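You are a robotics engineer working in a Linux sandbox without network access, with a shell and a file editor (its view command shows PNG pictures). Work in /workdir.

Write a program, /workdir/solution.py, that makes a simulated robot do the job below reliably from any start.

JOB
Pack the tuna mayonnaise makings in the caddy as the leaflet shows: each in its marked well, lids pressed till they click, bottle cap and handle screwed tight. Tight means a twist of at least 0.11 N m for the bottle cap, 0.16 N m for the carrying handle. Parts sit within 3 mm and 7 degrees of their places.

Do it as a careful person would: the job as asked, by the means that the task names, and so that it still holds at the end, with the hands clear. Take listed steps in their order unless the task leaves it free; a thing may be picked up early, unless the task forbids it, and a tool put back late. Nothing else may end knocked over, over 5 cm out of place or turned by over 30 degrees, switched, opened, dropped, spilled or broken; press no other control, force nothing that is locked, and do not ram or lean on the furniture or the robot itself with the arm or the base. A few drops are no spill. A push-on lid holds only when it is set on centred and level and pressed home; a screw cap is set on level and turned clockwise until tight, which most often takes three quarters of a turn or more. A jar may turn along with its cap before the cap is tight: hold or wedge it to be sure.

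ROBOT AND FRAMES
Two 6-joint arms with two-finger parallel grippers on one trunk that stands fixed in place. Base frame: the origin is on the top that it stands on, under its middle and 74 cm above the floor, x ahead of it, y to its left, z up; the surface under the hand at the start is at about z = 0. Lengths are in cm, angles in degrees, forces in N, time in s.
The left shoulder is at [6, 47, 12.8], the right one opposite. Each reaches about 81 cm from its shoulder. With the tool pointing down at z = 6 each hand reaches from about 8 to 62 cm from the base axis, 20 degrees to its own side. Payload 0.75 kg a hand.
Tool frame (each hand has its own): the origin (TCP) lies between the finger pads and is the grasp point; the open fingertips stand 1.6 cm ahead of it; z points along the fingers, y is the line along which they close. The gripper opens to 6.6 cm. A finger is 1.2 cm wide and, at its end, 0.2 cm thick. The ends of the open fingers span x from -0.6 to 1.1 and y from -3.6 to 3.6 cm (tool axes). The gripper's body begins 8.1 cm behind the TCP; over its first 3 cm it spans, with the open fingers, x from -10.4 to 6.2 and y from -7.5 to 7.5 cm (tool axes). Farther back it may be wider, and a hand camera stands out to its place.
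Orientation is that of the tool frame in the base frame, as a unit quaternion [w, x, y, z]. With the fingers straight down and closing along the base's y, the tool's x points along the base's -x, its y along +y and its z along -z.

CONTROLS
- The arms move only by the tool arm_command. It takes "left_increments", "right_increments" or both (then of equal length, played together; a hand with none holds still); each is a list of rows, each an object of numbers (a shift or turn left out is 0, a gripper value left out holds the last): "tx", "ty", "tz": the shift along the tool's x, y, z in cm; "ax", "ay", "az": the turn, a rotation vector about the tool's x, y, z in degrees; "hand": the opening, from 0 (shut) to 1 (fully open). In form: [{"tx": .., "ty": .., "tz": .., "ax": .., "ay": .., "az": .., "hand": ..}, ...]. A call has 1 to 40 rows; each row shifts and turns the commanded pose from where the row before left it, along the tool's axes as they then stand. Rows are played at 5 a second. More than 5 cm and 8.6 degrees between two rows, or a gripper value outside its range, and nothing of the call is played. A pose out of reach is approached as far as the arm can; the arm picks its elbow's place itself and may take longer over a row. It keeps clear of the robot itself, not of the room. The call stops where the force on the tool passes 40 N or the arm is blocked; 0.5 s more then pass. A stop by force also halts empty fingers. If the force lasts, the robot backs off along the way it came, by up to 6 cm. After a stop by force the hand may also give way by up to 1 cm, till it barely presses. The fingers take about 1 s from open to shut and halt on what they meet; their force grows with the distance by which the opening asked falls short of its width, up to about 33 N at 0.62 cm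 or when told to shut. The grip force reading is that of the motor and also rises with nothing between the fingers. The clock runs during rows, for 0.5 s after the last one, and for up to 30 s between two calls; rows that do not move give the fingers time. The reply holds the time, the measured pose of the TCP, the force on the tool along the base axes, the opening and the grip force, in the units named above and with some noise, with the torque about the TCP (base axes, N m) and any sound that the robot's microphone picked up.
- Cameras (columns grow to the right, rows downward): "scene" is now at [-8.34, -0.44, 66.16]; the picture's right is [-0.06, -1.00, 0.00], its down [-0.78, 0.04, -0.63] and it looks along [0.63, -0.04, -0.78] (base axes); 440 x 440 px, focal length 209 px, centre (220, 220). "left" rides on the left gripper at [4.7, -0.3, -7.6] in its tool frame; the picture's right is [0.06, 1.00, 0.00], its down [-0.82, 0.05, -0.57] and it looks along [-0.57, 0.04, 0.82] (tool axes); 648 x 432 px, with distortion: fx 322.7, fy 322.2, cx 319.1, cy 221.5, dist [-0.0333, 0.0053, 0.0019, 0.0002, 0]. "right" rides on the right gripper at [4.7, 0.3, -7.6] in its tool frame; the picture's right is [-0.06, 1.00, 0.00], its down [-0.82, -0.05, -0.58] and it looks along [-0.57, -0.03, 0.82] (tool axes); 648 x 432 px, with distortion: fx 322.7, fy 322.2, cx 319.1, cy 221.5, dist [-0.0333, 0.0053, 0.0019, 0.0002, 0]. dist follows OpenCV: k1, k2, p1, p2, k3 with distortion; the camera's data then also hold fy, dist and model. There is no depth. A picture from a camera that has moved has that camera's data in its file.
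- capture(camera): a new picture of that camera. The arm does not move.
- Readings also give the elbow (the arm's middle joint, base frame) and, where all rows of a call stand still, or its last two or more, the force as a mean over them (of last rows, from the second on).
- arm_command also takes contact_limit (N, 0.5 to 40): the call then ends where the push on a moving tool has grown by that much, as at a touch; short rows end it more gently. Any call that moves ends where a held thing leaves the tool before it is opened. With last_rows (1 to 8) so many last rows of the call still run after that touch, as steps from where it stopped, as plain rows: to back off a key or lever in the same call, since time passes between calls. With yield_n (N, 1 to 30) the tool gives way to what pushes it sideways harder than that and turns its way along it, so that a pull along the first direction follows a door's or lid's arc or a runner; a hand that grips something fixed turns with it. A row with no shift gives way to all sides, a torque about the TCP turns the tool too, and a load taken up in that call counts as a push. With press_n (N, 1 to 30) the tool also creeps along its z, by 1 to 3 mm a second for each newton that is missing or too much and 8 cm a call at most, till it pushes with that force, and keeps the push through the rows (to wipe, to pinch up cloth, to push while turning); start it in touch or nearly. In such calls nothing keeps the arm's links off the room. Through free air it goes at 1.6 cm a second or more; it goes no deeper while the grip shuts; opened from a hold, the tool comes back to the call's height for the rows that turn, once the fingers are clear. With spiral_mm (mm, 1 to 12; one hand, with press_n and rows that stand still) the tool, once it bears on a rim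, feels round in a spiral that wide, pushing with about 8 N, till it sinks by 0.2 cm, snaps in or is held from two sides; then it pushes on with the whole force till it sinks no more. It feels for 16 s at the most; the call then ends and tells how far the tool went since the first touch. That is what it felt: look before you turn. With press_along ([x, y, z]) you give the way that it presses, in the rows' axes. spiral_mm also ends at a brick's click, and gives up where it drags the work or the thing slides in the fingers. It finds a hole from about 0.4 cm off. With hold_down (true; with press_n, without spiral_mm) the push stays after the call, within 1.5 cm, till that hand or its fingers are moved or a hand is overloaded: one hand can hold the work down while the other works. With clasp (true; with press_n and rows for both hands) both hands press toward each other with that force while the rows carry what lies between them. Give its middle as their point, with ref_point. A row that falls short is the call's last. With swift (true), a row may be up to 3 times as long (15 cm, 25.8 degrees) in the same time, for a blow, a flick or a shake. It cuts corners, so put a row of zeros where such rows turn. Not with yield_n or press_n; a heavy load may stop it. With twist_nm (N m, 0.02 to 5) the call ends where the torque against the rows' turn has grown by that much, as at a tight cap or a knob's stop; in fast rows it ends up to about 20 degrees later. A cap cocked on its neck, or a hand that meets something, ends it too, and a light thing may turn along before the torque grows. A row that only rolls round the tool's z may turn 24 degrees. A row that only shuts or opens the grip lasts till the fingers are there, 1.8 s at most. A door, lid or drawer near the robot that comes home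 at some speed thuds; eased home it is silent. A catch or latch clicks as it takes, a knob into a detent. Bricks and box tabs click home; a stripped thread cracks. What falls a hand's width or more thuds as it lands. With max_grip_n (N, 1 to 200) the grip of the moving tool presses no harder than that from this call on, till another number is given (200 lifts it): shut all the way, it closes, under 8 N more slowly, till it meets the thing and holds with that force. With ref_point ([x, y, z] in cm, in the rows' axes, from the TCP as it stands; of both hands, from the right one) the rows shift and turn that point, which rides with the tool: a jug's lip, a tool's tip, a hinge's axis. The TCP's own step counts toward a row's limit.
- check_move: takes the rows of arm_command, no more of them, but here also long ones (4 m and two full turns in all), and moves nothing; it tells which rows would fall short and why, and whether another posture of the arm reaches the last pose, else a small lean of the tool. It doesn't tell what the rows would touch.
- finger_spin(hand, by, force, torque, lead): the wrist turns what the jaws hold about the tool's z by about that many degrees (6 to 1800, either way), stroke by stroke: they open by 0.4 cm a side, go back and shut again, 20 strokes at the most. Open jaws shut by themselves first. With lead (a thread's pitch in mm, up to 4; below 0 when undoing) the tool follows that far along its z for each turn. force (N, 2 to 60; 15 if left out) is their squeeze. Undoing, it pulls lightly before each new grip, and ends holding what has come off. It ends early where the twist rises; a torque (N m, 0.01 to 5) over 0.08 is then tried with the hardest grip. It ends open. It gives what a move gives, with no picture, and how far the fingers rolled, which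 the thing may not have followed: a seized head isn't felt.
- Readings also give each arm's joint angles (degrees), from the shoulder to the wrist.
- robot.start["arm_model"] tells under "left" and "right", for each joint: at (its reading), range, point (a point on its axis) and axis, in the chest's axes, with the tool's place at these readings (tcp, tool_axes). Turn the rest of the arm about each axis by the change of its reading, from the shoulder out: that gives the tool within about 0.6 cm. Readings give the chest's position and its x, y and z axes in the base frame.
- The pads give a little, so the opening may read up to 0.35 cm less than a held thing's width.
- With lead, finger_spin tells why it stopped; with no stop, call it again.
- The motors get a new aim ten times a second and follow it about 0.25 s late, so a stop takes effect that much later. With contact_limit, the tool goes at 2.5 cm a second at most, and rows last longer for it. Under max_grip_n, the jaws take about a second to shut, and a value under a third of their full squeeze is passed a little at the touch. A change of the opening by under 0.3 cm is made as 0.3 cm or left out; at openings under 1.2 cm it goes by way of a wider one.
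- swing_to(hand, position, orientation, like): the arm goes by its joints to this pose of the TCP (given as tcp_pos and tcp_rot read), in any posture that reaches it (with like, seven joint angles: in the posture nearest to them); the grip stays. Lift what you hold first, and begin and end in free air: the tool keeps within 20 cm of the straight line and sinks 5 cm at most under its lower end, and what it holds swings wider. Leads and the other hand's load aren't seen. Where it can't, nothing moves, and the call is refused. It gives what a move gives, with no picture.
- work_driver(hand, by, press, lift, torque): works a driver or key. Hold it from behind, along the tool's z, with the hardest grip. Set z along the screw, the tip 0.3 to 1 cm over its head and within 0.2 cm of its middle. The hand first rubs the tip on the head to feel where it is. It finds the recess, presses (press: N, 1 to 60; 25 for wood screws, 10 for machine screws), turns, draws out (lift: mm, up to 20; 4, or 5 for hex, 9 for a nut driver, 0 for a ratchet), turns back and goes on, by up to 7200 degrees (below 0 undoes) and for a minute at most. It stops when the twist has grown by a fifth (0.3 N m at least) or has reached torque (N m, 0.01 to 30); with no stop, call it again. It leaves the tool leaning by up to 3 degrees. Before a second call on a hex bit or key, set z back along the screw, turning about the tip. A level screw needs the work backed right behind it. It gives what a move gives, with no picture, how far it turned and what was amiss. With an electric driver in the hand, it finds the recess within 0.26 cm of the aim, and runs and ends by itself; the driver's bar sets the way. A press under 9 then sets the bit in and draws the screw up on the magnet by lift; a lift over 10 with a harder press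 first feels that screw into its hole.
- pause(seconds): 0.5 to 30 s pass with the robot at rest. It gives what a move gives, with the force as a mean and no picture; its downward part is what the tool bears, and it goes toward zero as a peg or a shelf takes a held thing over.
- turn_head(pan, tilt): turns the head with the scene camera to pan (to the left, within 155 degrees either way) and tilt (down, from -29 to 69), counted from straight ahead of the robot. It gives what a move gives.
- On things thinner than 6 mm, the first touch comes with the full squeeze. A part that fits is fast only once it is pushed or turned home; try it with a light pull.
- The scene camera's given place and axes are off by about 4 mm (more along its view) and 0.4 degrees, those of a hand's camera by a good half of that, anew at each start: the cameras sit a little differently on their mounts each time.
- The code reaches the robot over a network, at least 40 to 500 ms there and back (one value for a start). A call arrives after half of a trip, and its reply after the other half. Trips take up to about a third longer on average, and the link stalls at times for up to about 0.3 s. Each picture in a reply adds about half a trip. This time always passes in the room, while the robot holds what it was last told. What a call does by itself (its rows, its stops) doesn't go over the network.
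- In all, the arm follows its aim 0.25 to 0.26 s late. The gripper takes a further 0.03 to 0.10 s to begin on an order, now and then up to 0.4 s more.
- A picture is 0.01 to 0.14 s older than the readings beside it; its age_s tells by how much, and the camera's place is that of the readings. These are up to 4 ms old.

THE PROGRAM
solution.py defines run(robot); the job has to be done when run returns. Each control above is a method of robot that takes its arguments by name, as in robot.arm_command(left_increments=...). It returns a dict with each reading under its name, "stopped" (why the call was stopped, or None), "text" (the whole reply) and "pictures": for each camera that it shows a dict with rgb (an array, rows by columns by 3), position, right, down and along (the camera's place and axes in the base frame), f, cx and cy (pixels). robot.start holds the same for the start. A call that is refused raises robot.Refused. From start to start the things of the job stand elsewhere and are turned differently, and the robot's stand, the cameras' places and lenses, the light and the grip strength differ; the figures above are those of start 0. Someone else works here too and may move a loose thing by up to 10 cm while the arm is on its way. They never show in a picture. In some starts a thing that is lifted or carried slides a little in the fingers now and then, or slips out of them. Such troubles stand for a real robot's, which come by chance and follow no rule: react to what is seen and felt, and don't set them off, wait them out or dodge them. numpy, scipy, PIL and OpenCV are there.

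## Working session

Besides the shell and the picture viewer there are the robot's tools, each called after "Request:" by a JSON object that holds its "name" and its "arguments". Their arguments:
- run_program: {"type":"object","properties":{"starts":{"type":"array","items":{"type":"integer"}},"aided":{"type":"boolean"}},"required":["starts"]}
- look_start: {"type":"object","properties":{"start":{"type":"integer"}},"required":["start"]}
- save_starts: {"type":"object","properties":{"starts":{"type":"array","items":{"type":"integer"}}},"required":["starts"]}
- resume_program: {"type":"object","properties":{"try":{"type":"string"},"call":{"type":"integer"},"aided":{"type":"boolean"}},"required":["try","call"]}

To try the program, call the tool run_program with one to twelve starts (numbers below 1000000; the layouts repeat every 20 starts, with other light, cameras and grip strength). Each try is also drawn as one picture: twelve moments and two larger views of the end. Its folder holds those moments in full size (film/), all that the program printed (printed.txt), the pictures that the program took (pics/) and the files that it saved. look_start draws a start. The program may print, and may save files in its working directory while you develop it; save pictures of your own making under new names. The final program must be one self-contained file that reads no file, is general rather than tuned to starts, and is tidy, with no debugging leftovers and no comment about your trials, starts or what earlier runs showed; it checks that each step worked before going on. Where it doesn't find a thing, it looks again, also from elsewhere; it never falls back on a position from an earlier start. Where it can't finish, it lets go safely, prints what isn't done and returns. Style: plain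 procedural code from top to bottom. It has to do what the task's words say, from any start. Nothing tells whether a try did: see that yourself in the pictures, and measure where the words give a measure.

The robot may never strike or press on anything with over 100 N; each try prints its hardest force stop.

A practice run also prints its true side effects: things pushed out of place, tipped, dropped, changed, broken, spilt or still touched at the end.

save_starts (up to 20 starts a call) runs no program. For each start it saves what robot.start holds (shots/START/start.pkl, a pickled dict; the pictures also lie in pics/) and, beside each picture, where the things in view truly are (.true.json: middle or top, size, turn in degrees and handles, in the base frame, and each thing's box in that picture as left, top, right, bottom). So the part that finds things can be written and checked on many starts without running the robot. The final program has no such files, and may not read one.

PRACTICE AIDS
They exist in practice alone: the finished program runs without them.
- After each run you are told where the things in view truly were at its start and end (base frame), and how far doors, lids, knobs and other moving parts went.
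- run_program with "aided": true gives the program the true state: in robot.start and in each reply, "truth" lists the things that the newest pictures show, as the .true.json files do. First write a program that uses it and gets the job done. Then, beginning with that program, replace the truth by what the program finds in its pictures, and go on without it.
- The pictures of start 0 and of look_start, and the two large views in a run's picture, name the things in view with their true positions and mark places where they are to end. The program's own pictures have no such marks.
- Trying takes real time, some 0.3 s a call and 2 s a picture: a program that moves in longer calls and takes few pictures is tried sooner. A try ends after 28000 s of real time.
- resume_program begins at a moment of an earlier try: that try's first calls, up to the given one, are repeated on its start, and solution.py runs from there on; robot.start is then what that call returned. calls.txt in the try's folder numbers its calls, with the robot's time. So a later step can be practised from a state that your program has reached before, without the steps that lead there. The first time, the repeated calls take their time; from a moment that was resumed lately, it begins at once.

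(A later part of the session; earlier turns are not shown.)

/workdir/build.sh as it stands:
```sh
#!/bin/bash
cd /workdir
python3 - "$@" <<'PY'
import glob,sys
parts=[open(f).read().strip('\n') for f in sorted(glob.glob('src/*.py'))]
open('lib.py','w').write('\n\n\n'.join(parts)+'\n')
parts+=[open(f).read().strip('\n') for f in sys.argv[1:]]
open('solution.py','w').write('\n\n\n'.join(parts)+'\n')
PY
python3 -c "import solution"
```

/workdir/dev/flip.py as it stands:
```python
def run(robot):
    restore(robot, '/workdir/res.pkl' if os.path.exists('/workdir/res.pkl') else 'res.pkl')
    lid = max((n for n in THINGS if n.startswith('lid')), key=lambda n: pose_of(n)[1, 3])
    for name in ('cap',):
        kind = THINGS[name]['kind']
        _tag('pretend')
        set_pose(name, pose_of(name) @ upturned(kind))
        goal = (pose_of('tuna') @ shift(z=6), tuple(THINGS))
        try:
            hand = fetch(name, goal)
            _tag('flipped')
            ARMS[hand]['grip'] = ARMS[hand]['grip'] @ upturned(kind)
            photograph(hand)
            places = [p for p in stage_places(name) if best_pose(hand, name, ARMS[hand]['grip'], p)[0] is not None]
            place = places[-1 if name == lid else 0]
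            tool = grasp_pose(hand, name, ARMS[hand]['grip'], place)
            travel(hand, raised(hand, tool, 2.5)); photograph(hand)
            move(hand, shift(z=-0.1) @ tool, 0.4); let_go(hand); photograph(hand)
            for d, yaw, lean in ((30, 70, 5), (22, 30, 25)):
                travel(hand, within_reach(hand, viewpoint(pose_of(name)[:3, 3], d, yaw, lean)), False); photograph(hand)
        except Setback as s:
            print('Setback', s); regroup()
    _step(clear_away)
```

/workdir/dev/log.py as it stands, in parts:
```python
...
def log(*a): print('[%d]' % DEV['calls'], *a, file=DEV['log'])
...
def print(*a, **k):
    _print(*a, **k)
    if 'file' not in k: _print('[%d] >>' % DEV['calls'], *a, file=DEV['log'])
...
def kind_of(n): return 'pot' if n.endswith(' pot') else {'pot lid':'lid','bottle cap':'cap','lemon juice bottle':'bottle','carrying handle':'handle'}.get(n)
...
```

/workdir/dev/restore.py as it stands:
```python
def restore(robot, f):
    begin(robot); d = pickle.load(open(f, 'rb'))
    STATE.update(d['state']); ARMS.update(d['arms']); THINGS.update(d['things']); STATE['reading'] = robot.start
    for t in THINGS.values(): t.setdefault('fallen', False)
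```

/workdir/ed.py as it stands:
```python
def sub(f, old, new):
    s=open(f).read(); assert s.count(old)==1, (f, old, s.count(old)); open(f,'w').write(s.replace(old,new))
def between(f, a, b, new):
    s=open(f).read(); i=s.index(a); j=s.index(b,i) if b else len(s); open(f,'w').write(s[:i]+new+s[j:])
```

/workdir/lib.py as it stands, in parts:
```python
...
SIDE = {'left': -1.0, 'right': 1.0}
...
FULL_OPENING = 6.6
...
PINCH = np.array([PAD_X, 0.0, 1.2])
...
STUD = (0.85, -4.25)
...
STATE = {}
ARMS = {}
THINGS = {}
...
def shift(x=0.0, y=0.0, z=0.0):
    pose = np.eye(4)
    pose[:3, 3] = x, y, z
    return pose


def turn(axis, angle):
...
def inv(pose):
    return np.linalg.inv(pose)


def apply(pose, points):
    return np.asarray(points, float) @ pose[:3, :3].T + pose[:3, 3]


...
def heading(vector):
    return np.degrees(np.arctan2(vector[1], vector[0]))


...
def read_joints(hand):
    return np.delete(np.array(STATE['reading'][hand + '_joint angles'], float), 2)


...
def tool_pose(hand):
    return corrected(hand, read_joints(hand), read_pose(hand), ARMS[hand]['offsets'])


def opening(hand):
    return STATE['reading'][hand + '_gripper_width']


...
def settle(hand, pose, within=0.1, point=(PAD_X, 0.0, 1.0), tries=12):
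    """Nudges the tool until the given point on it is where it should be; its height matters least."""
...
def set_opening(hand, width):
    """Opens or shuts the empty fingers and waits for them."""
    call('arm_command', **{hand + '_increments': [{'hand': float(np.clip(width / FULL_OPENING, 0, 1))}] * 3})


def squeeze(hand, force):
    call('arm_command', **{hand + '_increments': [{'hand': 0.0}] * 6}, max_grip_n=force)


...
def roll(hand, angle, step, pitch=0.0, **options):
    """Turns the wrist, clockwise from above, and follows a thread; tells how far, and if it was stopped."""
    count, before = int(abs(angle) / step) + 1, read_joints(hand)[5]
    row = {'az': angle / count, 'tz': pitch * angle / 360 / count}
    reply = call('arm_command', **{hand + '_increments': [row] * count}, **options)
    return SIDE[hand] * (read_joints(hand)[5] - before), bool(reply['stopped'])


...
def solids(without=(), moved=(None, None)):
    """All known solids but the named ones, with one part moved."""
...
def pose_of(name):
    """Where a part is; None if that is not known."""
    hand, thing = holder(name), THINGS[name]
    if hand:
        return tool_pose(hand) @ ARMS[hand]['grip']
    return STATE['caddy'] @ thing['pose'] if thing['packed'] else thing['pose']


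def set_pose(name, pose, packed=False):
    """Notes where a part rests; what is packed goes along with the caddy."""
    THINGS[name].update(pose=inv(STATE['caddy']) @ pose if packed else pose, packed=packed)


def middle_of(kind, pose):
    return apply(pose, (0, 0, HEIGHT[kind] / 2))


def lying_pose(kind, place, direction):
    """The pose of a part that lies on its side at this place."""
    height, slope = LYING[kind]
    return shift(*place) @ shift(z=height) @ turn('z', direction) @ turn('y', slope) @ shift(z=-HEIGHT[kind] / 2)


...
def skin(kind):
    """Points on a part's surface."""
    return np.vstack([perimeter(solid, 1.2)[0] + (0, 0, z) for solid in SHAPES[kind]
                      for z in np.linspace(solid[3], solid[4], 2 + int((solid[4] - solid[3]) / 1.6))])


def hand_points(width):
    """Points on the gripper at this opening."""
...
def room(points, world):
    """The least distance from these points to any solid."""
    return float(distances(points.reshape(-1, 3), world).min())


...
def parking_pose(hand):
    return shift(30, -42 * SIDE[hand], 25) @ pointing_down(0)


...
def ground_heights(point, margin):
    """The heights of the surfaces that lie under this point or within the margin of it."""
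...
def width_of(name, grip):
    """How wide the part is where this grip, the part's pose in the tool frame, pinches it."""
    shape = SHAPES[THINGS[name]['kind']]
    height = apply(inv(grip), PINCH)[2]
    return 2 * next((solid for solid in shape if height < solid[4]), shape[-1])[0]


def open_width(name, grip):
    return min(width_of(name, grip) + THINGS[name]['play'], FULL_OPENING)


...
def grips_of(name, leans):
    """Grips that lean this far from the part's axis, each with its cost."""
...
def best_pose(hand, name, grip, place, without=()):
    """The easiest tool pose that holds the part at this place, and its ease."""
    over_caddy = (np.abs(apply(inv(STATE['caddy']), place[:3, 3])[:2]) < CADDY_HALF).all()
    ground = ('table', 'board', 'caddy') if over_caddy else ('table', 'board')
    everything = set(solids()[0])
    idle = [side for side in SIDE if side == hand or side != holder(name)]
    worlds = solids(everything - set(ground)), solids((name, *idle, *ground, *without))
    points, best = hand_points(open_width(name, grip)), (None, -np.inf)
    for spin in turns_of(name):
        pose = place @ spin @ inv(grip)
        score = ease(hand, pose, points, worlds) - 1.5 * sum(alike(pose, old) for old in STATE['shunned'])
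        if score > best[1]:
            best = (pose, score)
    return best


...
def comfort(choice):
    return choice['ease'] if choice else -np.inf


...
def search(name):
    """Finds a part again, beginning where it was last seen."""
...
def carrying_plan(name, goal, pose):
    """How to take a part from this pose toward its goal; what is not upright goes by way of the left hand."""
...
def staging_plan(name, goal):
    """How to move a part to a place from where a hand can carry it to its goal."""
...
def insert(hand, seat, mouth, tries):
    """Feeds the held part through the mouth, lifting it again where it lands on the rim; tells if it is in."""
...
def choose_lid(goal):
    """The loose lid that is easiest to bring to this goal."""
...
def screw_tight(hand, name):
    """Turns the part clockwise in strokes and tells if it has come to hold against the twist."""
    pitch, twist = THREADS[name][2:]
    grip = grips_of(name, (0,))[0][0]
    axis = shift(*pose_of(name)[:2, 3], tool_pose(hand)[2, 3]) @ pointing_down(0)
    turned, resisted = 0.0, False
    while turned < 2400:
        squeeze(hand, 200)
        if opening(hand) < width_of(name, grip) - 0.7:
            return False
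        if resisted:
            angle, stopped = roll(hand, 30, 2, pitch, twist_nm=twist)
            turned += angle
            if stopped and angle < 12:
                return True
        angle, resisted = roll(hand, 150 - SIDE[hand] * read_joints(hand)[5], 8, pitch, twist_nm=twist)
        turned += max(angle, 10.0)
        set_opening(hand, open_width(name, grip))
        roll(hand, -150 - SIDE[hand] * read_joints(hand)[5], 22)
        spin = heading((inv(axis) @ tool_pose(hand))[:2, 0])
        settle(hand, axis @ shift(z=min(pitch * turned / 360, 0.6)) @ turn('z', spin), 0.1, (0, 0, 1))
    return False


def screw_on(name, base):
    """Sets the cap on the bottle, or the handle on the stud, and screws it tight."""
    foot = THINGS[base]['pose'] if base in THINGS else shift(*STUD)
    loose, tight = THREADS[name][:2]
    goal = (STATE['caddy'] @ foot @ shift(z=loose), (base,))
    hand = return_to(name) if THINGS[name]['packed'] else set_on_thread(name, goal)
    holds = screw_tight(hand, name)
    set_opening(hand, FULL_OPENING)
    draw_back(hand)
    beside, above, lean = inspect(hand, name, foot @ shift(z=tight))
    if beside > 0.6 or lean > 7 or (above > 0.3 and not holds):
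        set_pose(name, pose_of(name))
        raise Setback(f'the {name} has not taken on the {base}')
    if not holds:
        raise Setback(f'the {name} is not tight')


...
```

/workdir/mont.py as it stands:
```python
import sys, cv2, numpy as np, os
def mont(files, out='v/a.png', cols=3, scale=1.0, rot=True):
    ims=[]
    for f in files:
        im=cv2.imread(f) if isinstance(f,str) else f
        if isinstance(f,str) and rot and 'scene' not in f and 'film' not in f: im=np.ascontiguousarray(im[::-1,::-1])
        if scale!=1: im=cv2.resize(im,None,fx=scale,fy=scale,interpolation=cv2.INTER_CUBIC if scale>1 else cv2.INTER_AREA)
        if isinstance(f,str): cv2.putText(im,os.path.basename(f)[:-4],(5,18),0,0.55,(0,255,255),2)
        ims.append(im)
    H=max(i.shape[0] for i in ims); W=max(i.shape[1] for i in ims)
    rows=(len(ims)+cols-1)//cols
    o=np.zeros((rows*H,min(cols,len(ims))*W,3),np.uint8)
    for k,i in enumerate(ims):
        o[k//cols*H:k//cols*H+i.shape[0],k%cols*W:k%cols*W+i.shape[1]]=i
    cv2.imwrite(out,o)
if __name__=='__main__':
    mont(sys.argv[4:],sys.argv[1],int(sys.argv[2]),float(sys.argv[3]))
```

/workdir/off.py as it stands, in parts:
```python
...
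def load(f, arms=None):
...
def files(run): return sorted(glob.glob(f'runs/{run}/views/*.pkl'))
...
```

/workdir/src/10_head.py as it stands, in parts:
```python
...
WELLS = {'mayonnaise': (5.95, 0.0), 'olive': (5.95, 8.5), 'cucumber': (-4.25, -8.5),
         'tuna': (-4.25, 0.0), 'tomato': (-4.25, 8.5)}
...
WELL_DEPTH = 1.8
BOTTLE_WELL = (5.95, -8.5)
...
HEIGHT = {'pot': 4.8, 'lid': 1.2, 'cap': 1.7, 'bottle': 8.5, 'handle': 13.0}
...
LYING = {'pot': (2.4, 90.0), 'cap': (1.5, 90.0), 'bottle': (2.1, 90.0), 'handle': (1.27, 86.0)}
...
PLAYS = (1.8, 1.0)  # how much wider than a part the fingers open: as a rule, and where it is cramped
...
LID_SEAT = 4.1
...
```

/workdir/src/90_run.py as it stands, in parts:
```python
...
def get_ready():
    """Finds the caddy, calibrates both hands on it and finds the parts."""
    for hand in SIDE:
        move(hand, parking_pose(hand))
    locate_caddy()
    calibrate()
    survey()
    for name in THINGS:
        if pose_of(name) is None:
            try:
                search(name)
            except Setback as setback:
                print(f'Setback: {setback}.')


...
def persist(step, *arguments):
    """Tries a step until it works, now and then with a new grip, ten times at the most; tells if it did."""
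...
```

```bash
cd /workdir && cp lib.py /tmp/lib_old.py && python3 - <<'E'
from ed import *
sub('src/70_plan.py',"""    points, best = hand_points(open_width(name, grip)), (None, -np.inf)
""","""    shut = hand_points(width_of(name, grip))
    points, best = np.vstack([hand_points(open_width(name, grip)), shut[shut[:, 2] > 0]]), (None, -np.inf)
""")
between('src/80_fitting.py',"    turned, resisted = 0.0, False","def screw_on","""    turned, resisted = 0.0, 0
    while turned < 2400:
        squeeze(hand, 200)
        if opening(hand) < width_of(name, grip) - 0.7:
            return False
        stroke, step = (30, 2) if resisted else (150 - SIDE[hand] * read_joints(hand)[5], 8)
        angle, stopped = roll(hand, stroke, step, pitch, twist_nm=twist)
        slipping = resisted > 0 and abs(STATE['reading'][hand + '_moment'][2]) > 0.2
        resisted = resisted + 1 if stopped or slipping else 0
        if resisted > 4 or (resisted > 1 and stopped and angle < 12):
            return True
        turned += max(angle, 10.0)
        set_opening(hand, FULL_OPENING)
        roll(hand, -150 - SIDE[hand] * read_joints(hand)[5], 22)
        spin = heading((inv(axis) @ tool_pose(hand))[:2, 0])
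        settle(hand, axis @ shift(z=min(pitch * turned / 360, 0.6)) @ turn('z', spin), 0.1, (0, 0, 1))
    return False


""")
sub('src/80_fitting.py','''"""Turns the part clockwise in strokes and tells if it has come to hold against the twist."""''','''"""Turns the part clockwise in strokes and tells if it has come to hold against the twist, in a fresh grip too."""''')
E
./build.sh dev/log.py && cat > d15.py <<'E'
from off import *
import sys,pickle
sys.path.insert(0,'/tmp'); import lib_old as old, lib
old.STATE=STATE; old.ARMS=ARMS; old.THINGS=THINGS
import re
n=0
for f in sorted(glob.glob('runs/03[2-9]_start*/log.txt'))+sorted(glob.glob('runs/040_start*/log.txt')):
    run=f.split('/')[1]
    for l in open(f):
        m=re.match(r'\[(\d+)\] passing',l)
        if m:
            try: v=load(f'runs/{run}/views/{int(m.group(1)):04d}.pkl')
            except FileNotFoundError: continue
            name=ARMS['left']['held']
            if name=='handle' and n%6: n+=1; continue
            n+=1
            STATE['shunned']=[]
            g=grips_of(name,[0])[0][0]
            print(run,name,'%.2f %.2f'%(old.best_pose('right',name,g,pose_of(name))[1],lib.best_pose('right',name,g,pose_of(name))[1]),end=' | ')
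print()
v=load('runs/040_start143/views/0441.pkl'); STATE['shunned']=[]
goal=(STATE['caddy']@shift(*STUD,0.7),('stud',))
for L in (old,lib):
    c=L.staging_plan('handle',goal); print(c['hand'],c['ease'],apply(inv(c['grip']),PINCH), L.best_pose(c['hand'],'handle',c['grip'],pose_of('handle'))[0][:3,3]-STATE['table'][:3,3])
E
OMP_NUM_THREADS=1 python3 d15.py
```

```text
037_start124 handle 4.50 4.50 | 037_start125 olive 4.10 4.08 | 038_start126 lid 4 4.09 4.09 | 038_start127 tuna 4.14 4.09 | 038_start128 lid 2 4.02 4.02 | 038_start129 cucumber 3.96 3.96 | 038_start129 tomato 4.17 4.17 | 039_start132 bottle 4.11 4.11 | 039_start133 bottle 4.10 4.10 | 039_start134 bottle 4.07 4.07 | 039_start134 handle 4.50 4.50 | 039_start135 lid 4 4.07 4.07 | 039_start135 lid 1 4.06 4.06 | 039_start136 lid 2 4.07 4.07 | 039_start136 bottle 4.11 4.10 | 039_start136 handle 4.50 4.50 | 039_start137 cap 2.96 2.78 | 039_start138 lid 5 4.13 4.13 | 039_start139 tuna 4.15 4.13 | 039_start139 tomato 3.87 3.87 | 039_start139 cap 3.09 2.91 | 040_start140 bottle 4.10 4.10 | 040_start142 handle 4.49 4.49 | 040_start148 handle 4.49 4.49 | 
right 6.239663151404744 [-0.3  0.   8.3] [14.18 -7.23  3.5 ]
right 5.881301224285072 [-0.3  0.   5.5] [14.15 -4.44  3.3 ]
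```

```bash
cd /workdir && ls dev; cat dev/restore.py; cat dev/drop.py
```

```text
aid.py
drop.py
exp.py
flip.py
log.py
peck.py
restore.py
servo1.py
servo2.py
servo3.py
t1.py
t2.py
t3.py
t4.py
t5.py
t6.py
t7.py
t8.py
t9.py
trace.py
def restore(robot, f):
    begin(robot); d = pickle.load(open(f, 'rb'))
    STATE.update(d['state']); ARMS.update(d['arms']); THINGS.update(d['things']); STATE['reading'] = robot.start
    for t in THINGS.values(): t.setdefault('fallen', False)
# stress test: lets parts fall on the way to their seats
DROP = {'done': set(), 'rng': None, 'now': False}
_bring, _travel = bring, travel
def bring(hand, goal, mouth):
    if DROP['rng'] is None: DROP['rng'] = np.random.default_rng(int(abs(ARMS['left']['offsets'][0]) * 1e6))
    name = ARMS[hand]['held']
    chance = {'pot': 0.08, 'lid': 0.3}.get(THINGS[name]['kind'], 0.5)
    DROP['now'] = name not in DROP['done'] and DROP['rng'].random() < chance
    DROP['done'].add(name)
    return _bring(hand, goal, mouth)
def travel(hand, goal, required=True):
    if not (DROP['now'] and ARMS[hand]['held']): return _travel(hand, goal, required)
    DROP['now'] = False
    poses = route(hand, tool_pose(hand), goal)
    if poses is None: return _travel(hand, goal, required)
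    near = [k for k, p in enumerate(poses) if (np.abs(apply(inv(STATE['caddy']), p[:3, 3])[:2]) < CADDY_HALF + 3).all()]
    places = [k for k in near if k == 0 or np.linalg.norm(poses[k][:2, 3] - poses[k - 1][:2, 3]) > 0.3] + near[-1:]
    follow(hand, poses[:int(DROP['rng'].choice(places)) + 1])
    log('DROP', ARMS[hand]['held'], pose_of(ARMS[hand]['held'])[:3, 3])
    set_opening(hand, FULL_OPENING)
    raise Setback('test drop')
```

```bash
cd /workdir && cp runs/039_start133/views/0553.pkl res.pkl && cat > dev/lasthandle.py <<'E'
def run(robot):
    restore(robot, '/workdir/res.pkl')
    for t in THINGS.values(): t.setdefault('missed', 0); t.setdefault('play', 1.8)
    STATE['sounds'] = []
    print(persist(screw_on, 'handle', 'stud'))
    persist(clear_away)
E
python3 - <<'E'
import pickle
s=open('/workdir/dev/restore.py').read()
import base64
d=pickle.load(open('/workdir/res.pkl','rb')); d={k:d[k] for k in ('state','arms','things')}
open('/workdir/dev/resdata.py','w').write('import base64\nRES = base64.b64decode(%r)\n'%base64.b64encode(pickle.dumps(d)))
open('/workdir/dev/restore2.py','w').write(s.replace("pickle.load(open(f, 'rb'))","pickle.loads(RES)"))
E
./build.sh dev/log.py dev/resdata.py dev/restore2.py dev/lasthandle.py
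```

```text
(no output)
```

Request:
{"name": "resume_program", "arguments": {"try": "039_start133", "call": 553, "aided": true}}

```text
start 133: the program ran to its end; ended at 1328 s after 112 calls; force stops 0; side effects: none; picture: runs/041_start133/film.png
truly, at the start (base frame, cm): red tomato pot middle [28.8, 15.5, 3.6], turned 72.0 degrees; yellow tuna pot middle [22.8, -32.5, 3.6], turned -70.0 degrees; green cucumber pot middle [48.2, 34.1, 3.6], turned -37.0 degrees; purple olive pot middle [22.5, -24.3, 3.6], turned 32.0 degrees; blue mayonnaise pot middle [45.6, 4.5, 3.6], turned 6.0 degrees; lemon juice bottle middle [39.5, 20.4, 5.5], turned -110.0 degrees; pot lid middle [33.9, -23.5, 1.8], turned -165.0 degrees; pot lid middle [48.6, -35.8, 1.8], turned -109.0 degrees; pot lid middle [55.6, 25.9, 0.6], turned 100.0 degrees; pot lid middle [46.8, 24.8, 1.8], turned 89.0 degrees; pot lid middle [47.7, -19.3, 1.8], turned 105.0 degrees; bottle cap middle [33.1, -37.8, 2.1], turned -53.0 degrees; carrying handle middle [47.8, -6.8, 2.5], turned -63.0 degrees; wooden caddy middle [31.8, -3.0, 3.4], turned -90.0 degrees; makings board middle [36.0, -3.0, 1.4], turned -90.0 degrees; caddy leaflet middle [63.0, -3.0, 13.3], turned -90.0 degrees
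truly, at the end (base frame, cm): red tomato pot middle [27.5, 5.4, 4.8], turned 60.0 degrees; yellow tuna pot middle [27.5, -3.0, 4.8], turned -50.0 degrees; green cucumber pot middle [27.5, -11.6, 4.8], turned -87.0 degrees; purple olive pot middle [37.8, 5.4, 4.8], turned 42.0 degrees; blue mayonnaise pot middle [37.8, -3.2, 4.8], turned -27.0 degrees; lemon juice bottle middle [37.7, -11.6, 6.7], turned 177.0 degrees; pot lid middle [27.5, -11.6, 7.0], turned -146.0 degrees; pot lid middle [27.5, 5.4, 7.0], turned -127.0 degrees; pot lid middle [27.5, -3.0, 7.0], turned -165.0 degrees; pot lid middle [37.8, 5.4, 7.0], turned 38.0 degrees; pot lid middle [37.8, -3.2, 7.0], turned 136.0 degrees; bottle cap middle [37.7, -11.6, 10.5], turned -28.0 degrees; carrying handle middle [32.6, -7.3, 10.9], turned -14.0 degrees; small orange t-shirt middle [17.2, 71.8, 3.2], its own corners (two of the hem, then the upper outer ends) [[25.1, 72.3, 0.1], [17.9, 71.5, 0.1], [12.2, 81.7, 0.1], [22.6, 64.1, 0.1]], the middle of its top edge [8.8, 74.1, 0.5], 20% lying open; wooden caddy middle [31.8, -3.0, 3.4], turned -90.0 degrees
True
```

```bash
cd /workdir && ./build.sh dev/log.py && grep -h "LOSE" runs/03[0456]_start*/log.txt runs/040_start*/log.txt | awk '!s[$4 $5 $6 $7]++' | cut -c1-120 | head -50; cat > d16.py <<'E'
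from off import *
import pickle,sys,json,lib
v=load('runs/040_start144/views/0062.pkl') if 0 else load(files('040_start144')[28])
for h in SIDE: ARMS[h].update(offsets=np.zeros(6),held=None)
lib.tool_pose=lambda h: parking_pose(h)
STATE['shunned']=[]
rng=np.random.default_rng(int(sys.argv[1]))
def choose(name,goal):
    for play in PLAYS:
        THINGS[name]['play']=play
        d=carrying_plan(name,goal,pose_of(name)); s=staging_plan(name,goal) if comfort(d)<5.5 else None
        c=s if comfort(s)>comfort(d)+1 else d
        if comfort(c)>3: break
    THINGS[name]['play']=1.8
    return c
tot=bad=0
for s in map(int,sys.argv[2:]):
    T={}
    for f in glob.glob(f'shots/{s}/pics/*.true.json'):
        J=json.load(open(f)); J=J if isinstance(J,list) else J['things']
        for t in J: T[(t['name'],round(t['centre'][0]),round(t['centre'][1]))]=t
    cy=[t for t in T.values() if t['name']=='wooden caddy'][0]['centre'][1]
    STATE['caddy']=shift(31.75,cy,4.2); STATE['table']=shift(31.75,cy,0)
    for n in THINGS: THINGS[n].update(pose=None,packed=False)
    k=0
    for t in T.values():
        kind=kind_of(t['name'])
        if not kind: continue
        if kind=='lid': k+=1; name=f'lid {k}'
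        elif kind=='pot': name=t['name'].split()[1]
        else: name=kind
        c=np.array(t['centre'])
        if t['tilt']>45: P=lying_pose(kind,(c[0],c[1],c[2]-LYING[kind][0]),t['yaw'])
        else: P=shift(*c)@turn('y',t['tilt'])@turn('z',t['yaw'])@shift(z=-HEIGHT[kind]/2)
        THINGS[name]['pose']=P
    def trial(name,goal):
        global tot,bad
        P=pose_of(name); kind=THINGS[name]['kind']
        if P is None: return
        m=middle_of(kind,P); g0=ground_heights(m,0)[0]; done=0
        for _ in range(60):
            a=rng.uniform(0,360); r=rng.uniform(4,10); d=r*turn('z',a)[:3,0]
            Q=shift(*(m+d))@turn('z',rng.uniform(-30,30))@shift(*-m)@P
            gh=ground_heights(m+d,0.5)
            if len(gh)!=1 or gh[0]>2: continue
            Q=shift(z=gh[0]-g0)@Q
            if room(apply(Q,skin(kind)),solids((name,'table','board')+tuple(SIDE)))<0.3 or (gh[0]==0 and room(apply(Q,skin(kind)),solids((name,'table')+tuple(SIDE)))<0.1): continue
            THINGS[name]['pose']=Q; c=choose(name,goal); tot+=1; done+=1
            if comfort(c)<1.5: bad+=1; print(s,name,apply(inv(STATE['table']),m+d),'%.1f'%comfort(c),flush=True)
            THINGS[name]['pose']=P
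            if done>=(6 if kind in('handle','bottle','cap') else 2): break
    for n,w in WELLS.items():
        g=STATE['caddy']@shift(*w,-WELL_DEPTH); trial(n,(g,())); set_pose(n,g,True)
    for pot in ('olive', 'cucumber', 'tomato', 'mayonnaise', 'tuna'):
        g=(pose_of(pot)@shift(z=LID_SEAT),(pot,)); n=choose_lid(g); trial(n,g); set_pose(n,g[0],True)
    g=STATE['caddy']@shift(*BOTTLE_WELL,-WELL_DEPTH); trial('bottle',(g,())); set_pose('bottle',g,True)
    trial('cap',(g@shift(z=7.8),('bottle',))); set_pose('cap',g@shift(z=7.2),True)
    trial('handle',(STATE['caddy']@shift(*STUD,0.7),('stud',)))
print('total',tot,'bad',bad)
E
(OMP_NUM_THREADS=1 timeout 560 python3 d16.py 1 0 1 2 3 4 5 6 7 8 9 > f1.txt 2>&1 &) ; OMP_NUM_THREADS=1 timeout 560 python3 d16.py 2 10 11 12 13 14 15 16 17 18 19 > f2.txt 2>&1; sleep 5; cat f1.txt f2.txt
```

```text
[71] LOSE 5/0.05/0.00 mayonnaise true [40.8, 26.1, 3.6] t0 | err [ 7.73  5.44 -0.2 ] tilt 0.2
[405] LOSE 29/0.25/0.13 lid 2 true [31.0, 23.5, 1.8] t0 | err [ 9.14 -3.43  0.05] tilt 1.8
[212] LOSE 66/0.90/0.00 tomato true [31.9, 16.4, 6.0] t1 | err [-1.73 -3.96  5.49] tilt 0.3
[330] LOSE 12/0.10/0.10 lid 4 true [37.5, 16.4, 1.8] t0 | err [ 6.25 -1.16 -0.01] tilt 1.9
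[176] LOSE 52/0.68/0.00 tuna true [30.6, -39.4, 6.3] t0 | err [-0.29 -0.12  6.33] tilt 0.8
[205] LOSE 59/0.83/0.00 tomato true [35.5, 34.0, 6.3] t1 | err [-0.38 -0.29  5.  ] tilt 0.6
[215] LOSE 24/0.31/0.31 tomato true [35.3, 33.3, 3.6] t0 | err [-0.21 -0.21 -0.11] tilt 90.0
[103] LOSE 2/0.02/0.00 olive true [41.9, -30.9, 3.6] t0 | err [ 5.97 -7.58 -0.  ] tilt 0.3
[499] LOSE 90/0.67/0.29 handle true [14.4, 7.0, 1.3] t86 | err [-0.05  0.    0.02] tilt 86.0
[151] LOSE 31/0.30/0.20 tuna true [29.5, -27.9, 3.6] t0 | err [-0.68  3.37  0.04] tilt 0.2
[157] LOSE 10/0.10/0.04 tuna true [30.4, -32.3, 3.6] t0 | err [-0.97  5.45  0.25] tilt 0.1
[69] LOSE 10/0.10/0.01 mayonnaise true [39.3, 16.6, 3.6] t0 | err [-5.56 -2.03  0.06] tilt 0.1
[410] LOSE 10/0.17/0.17 cap true [30.8, -25.1, 2.1] t0 | err [ 0.07  0.05 -0.05] tilt 0.0
[370] LOSE 92/0.55/0.00 bottle true [55.2, 25.9, 4.3] t0 | err [-0.12 -0.02  0.11] tilt 0.8
[68] LOSE 10/0.10/0.03 mayonnaise true [45.8, 13.9, 3.6] t0 | err [-5.95  2.13  0.08] tilt 0.2
[82] LOSE 12/0.12/0.03 mayonnaise true [47.5, 8.4, 3.6] t0 | err [-1.96 -3.8  -0.17] tilt 0.0
[153] LOSE 10/0.10/0.03 tuna true [25.3, -22.7, 3.6] t0 | err [-2.43 -4.91  0.08] tilt 0.2
[145] LOSE 12/0.13/0.04 cucumber true [28.5, 23.5, 3.6] t0 | err [ 3.53 -5.15 -0.26] tilt 0.1
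[466] LOSE 27/0.28/0.23 handle true [47.2, -10.0, 7.7] t0 | err [-6.56 45.06 -5.1 ] tilt 88.6
[457] LOSE 30/0.29/0.29 handle true [49.4, -8.9, 2.3] t84 | err [-1.08 -0.99  0.07] tilt 85.7
[76] LOSE 61/0.87/0.00 mayonnaise true [39.8, 16.3, 6.0] t1 | err [ -1.42 -15.98   5.51] tilt 0.6
[92] LOSE 21/0.23/0.18 mayonnaise true [37.2, 5.6, 5.7] t62 | err [-0.5  -1.09  0.74] tilt 90.1
[92] LOSE 7/0.07/0.02 olive true [27.3, -38.4, 3.6] t0 | err [ 4.77 -1.05  0.31] tilt 0.2
[105] LOSE 86/0.83/0.83 olive true [23.7, -33.4, 3.6] t0 | err [-0.01 -0.13  2.91] tilt 0.7
[502] LOSE 27/0.57/0.00 handle true [15.1, 7.4, 1.7] t84 | err [0.09 0.25 1.55] tilt 102.0
[235] LOSE 13/0.12/0.12 lid 1 true [40.5, -22.1, 1.8] t0 | err [7.85 2.7  0.03] tilt 1.0
[384] LOSE 63/0.40/0.40 bottle true [53.9, 26.6, 4.3] t0 | err [ 0.04  0.05 -0.25] tilt 0.5
[172] LOSE 63/0.61/0.61 tuna true [30.6, -39.3, 3.6] t0 | err [-0.38 -0.08  3.18] tilt 0.5
[70] LOSE - mayonnaise true [32.0, 20.2, 3.6] t0 | err [ 6.25 -5.63  0.12] tilt 0.1
[169] LOSE - tuna true [40.6, -30.3, 3.6] t0 | err [ 4.66  4.54 -0.23] tilt 0.7
[416] LOSE - cap true [41.5, -34.9, 2.1] t0 | err [ 9.01  1.92 -0.01] tilt 0.2
[100] LOSE 13/0.12/0.05 olive true [34.1, -23.9, 3.6] t0 | err [-1.16 -5.85 -0.01] tilt 0.5
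14 bottle [31.17 26.45  2.1 ] -inf
14 bottle [32.55 27.6   2.1 ] -inf
14 bottle [32.29 34.21  2.1 ] -inf
total 375 bad 3
```

```bash
cd /workdir && sleep 45; cat f1.txt; cat > d17.py <<'E'
import glob,re,numpy as np,pickle
# mover events: start place vs later place, from logs
for f in sorted(glob.glob('runs/0[34]*_start*/log.txt')):
    L=open(f).read().split('\n'); S={}
    for l in L:
        m=re.search(r'survey (\w+(?: \d)?) true \[(.*?)\]',l)
        if m: S[m.group(1)]=np.array(eval(m.group(2)))
    picked=set()
    for l in L:
        m=re.search(r'grip \S+ (\w+(?: \d)?) true',l)
        if m: picked.add(m.group(1))
        m=re.search(r'(?:found|look \S+) (\w+(?: \d)?) true \[(.*?)\]',l)
        if m and m.group(1) in S and m.group(1) not in picked:
            p=np.array(eval(m.group(2))); d=np.linalg.norm(p-S[m.group(1)])
            if 2<d<11: print(f[5:17],m.group(1),S[m.group(1)],p,'%.1f'%d,'r %.0f->%.0f'%(np.hypot(*S[m.group(1)][:2]),np.hypot(*p[:2])))
            picked.add(m.group(1))
E
python3 d17.py
```

```text
034_start68/ tuna [ 28.8 -24.5   3.6] [ 30.4 -32.3   3.6] 8.0 r 38->44
035_start92/ mayonnaise [40.  16.   3.6] [45.8 13.9  3.6] 6.2 r 43->48
035_start93/ mayonnaise [45.6  4.5  3.6] [47.5  8.4  3.6] 4.3 r 46->48
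035_start95/ cucumber [31.8 18.4  3.6] [26.5 26.5  3.6] 9.7 r 37->37
036_start103 olive [ 32.5 -39.5   3.6] [ 27.3 -38.4   3.6] 5.3 r 51->47
037_start125 cucumber [31.3 29.9  3.6] [27.4 24.7  3.6] 6.5 r 43->37
039_start133 handle [47.8 -6.8  2.5] [52.5 -5.9  1.6] 4.9 r 48->53
039_start136 olive [ 39.8 -30.3   3.6] [ 41.8 -21.    3.6] 9.5 r 50->47
040_start151 olive [ 33.1 -29.8   3.6] [ 34.1 -23.9   3.6] 6.0 r 45->42
```

```bash
cd /workdir && python3 - <<'E'
from ed import *
sub('src/90_run.py',"""        except Setback as setback:
            print(f'Setback: {setback}.')
    return False""","""        except (Setback, np.linalg.LinAlgError) as setback:
            print(f'Setback: {setback}.')
    return False""")
E
./build.sh && grep -n "DEV\|pickle\|truth\|open(" solution.py; cp solution.py /tmp/clean_042.py; cat f1.txt
```

```text
(no output)
```

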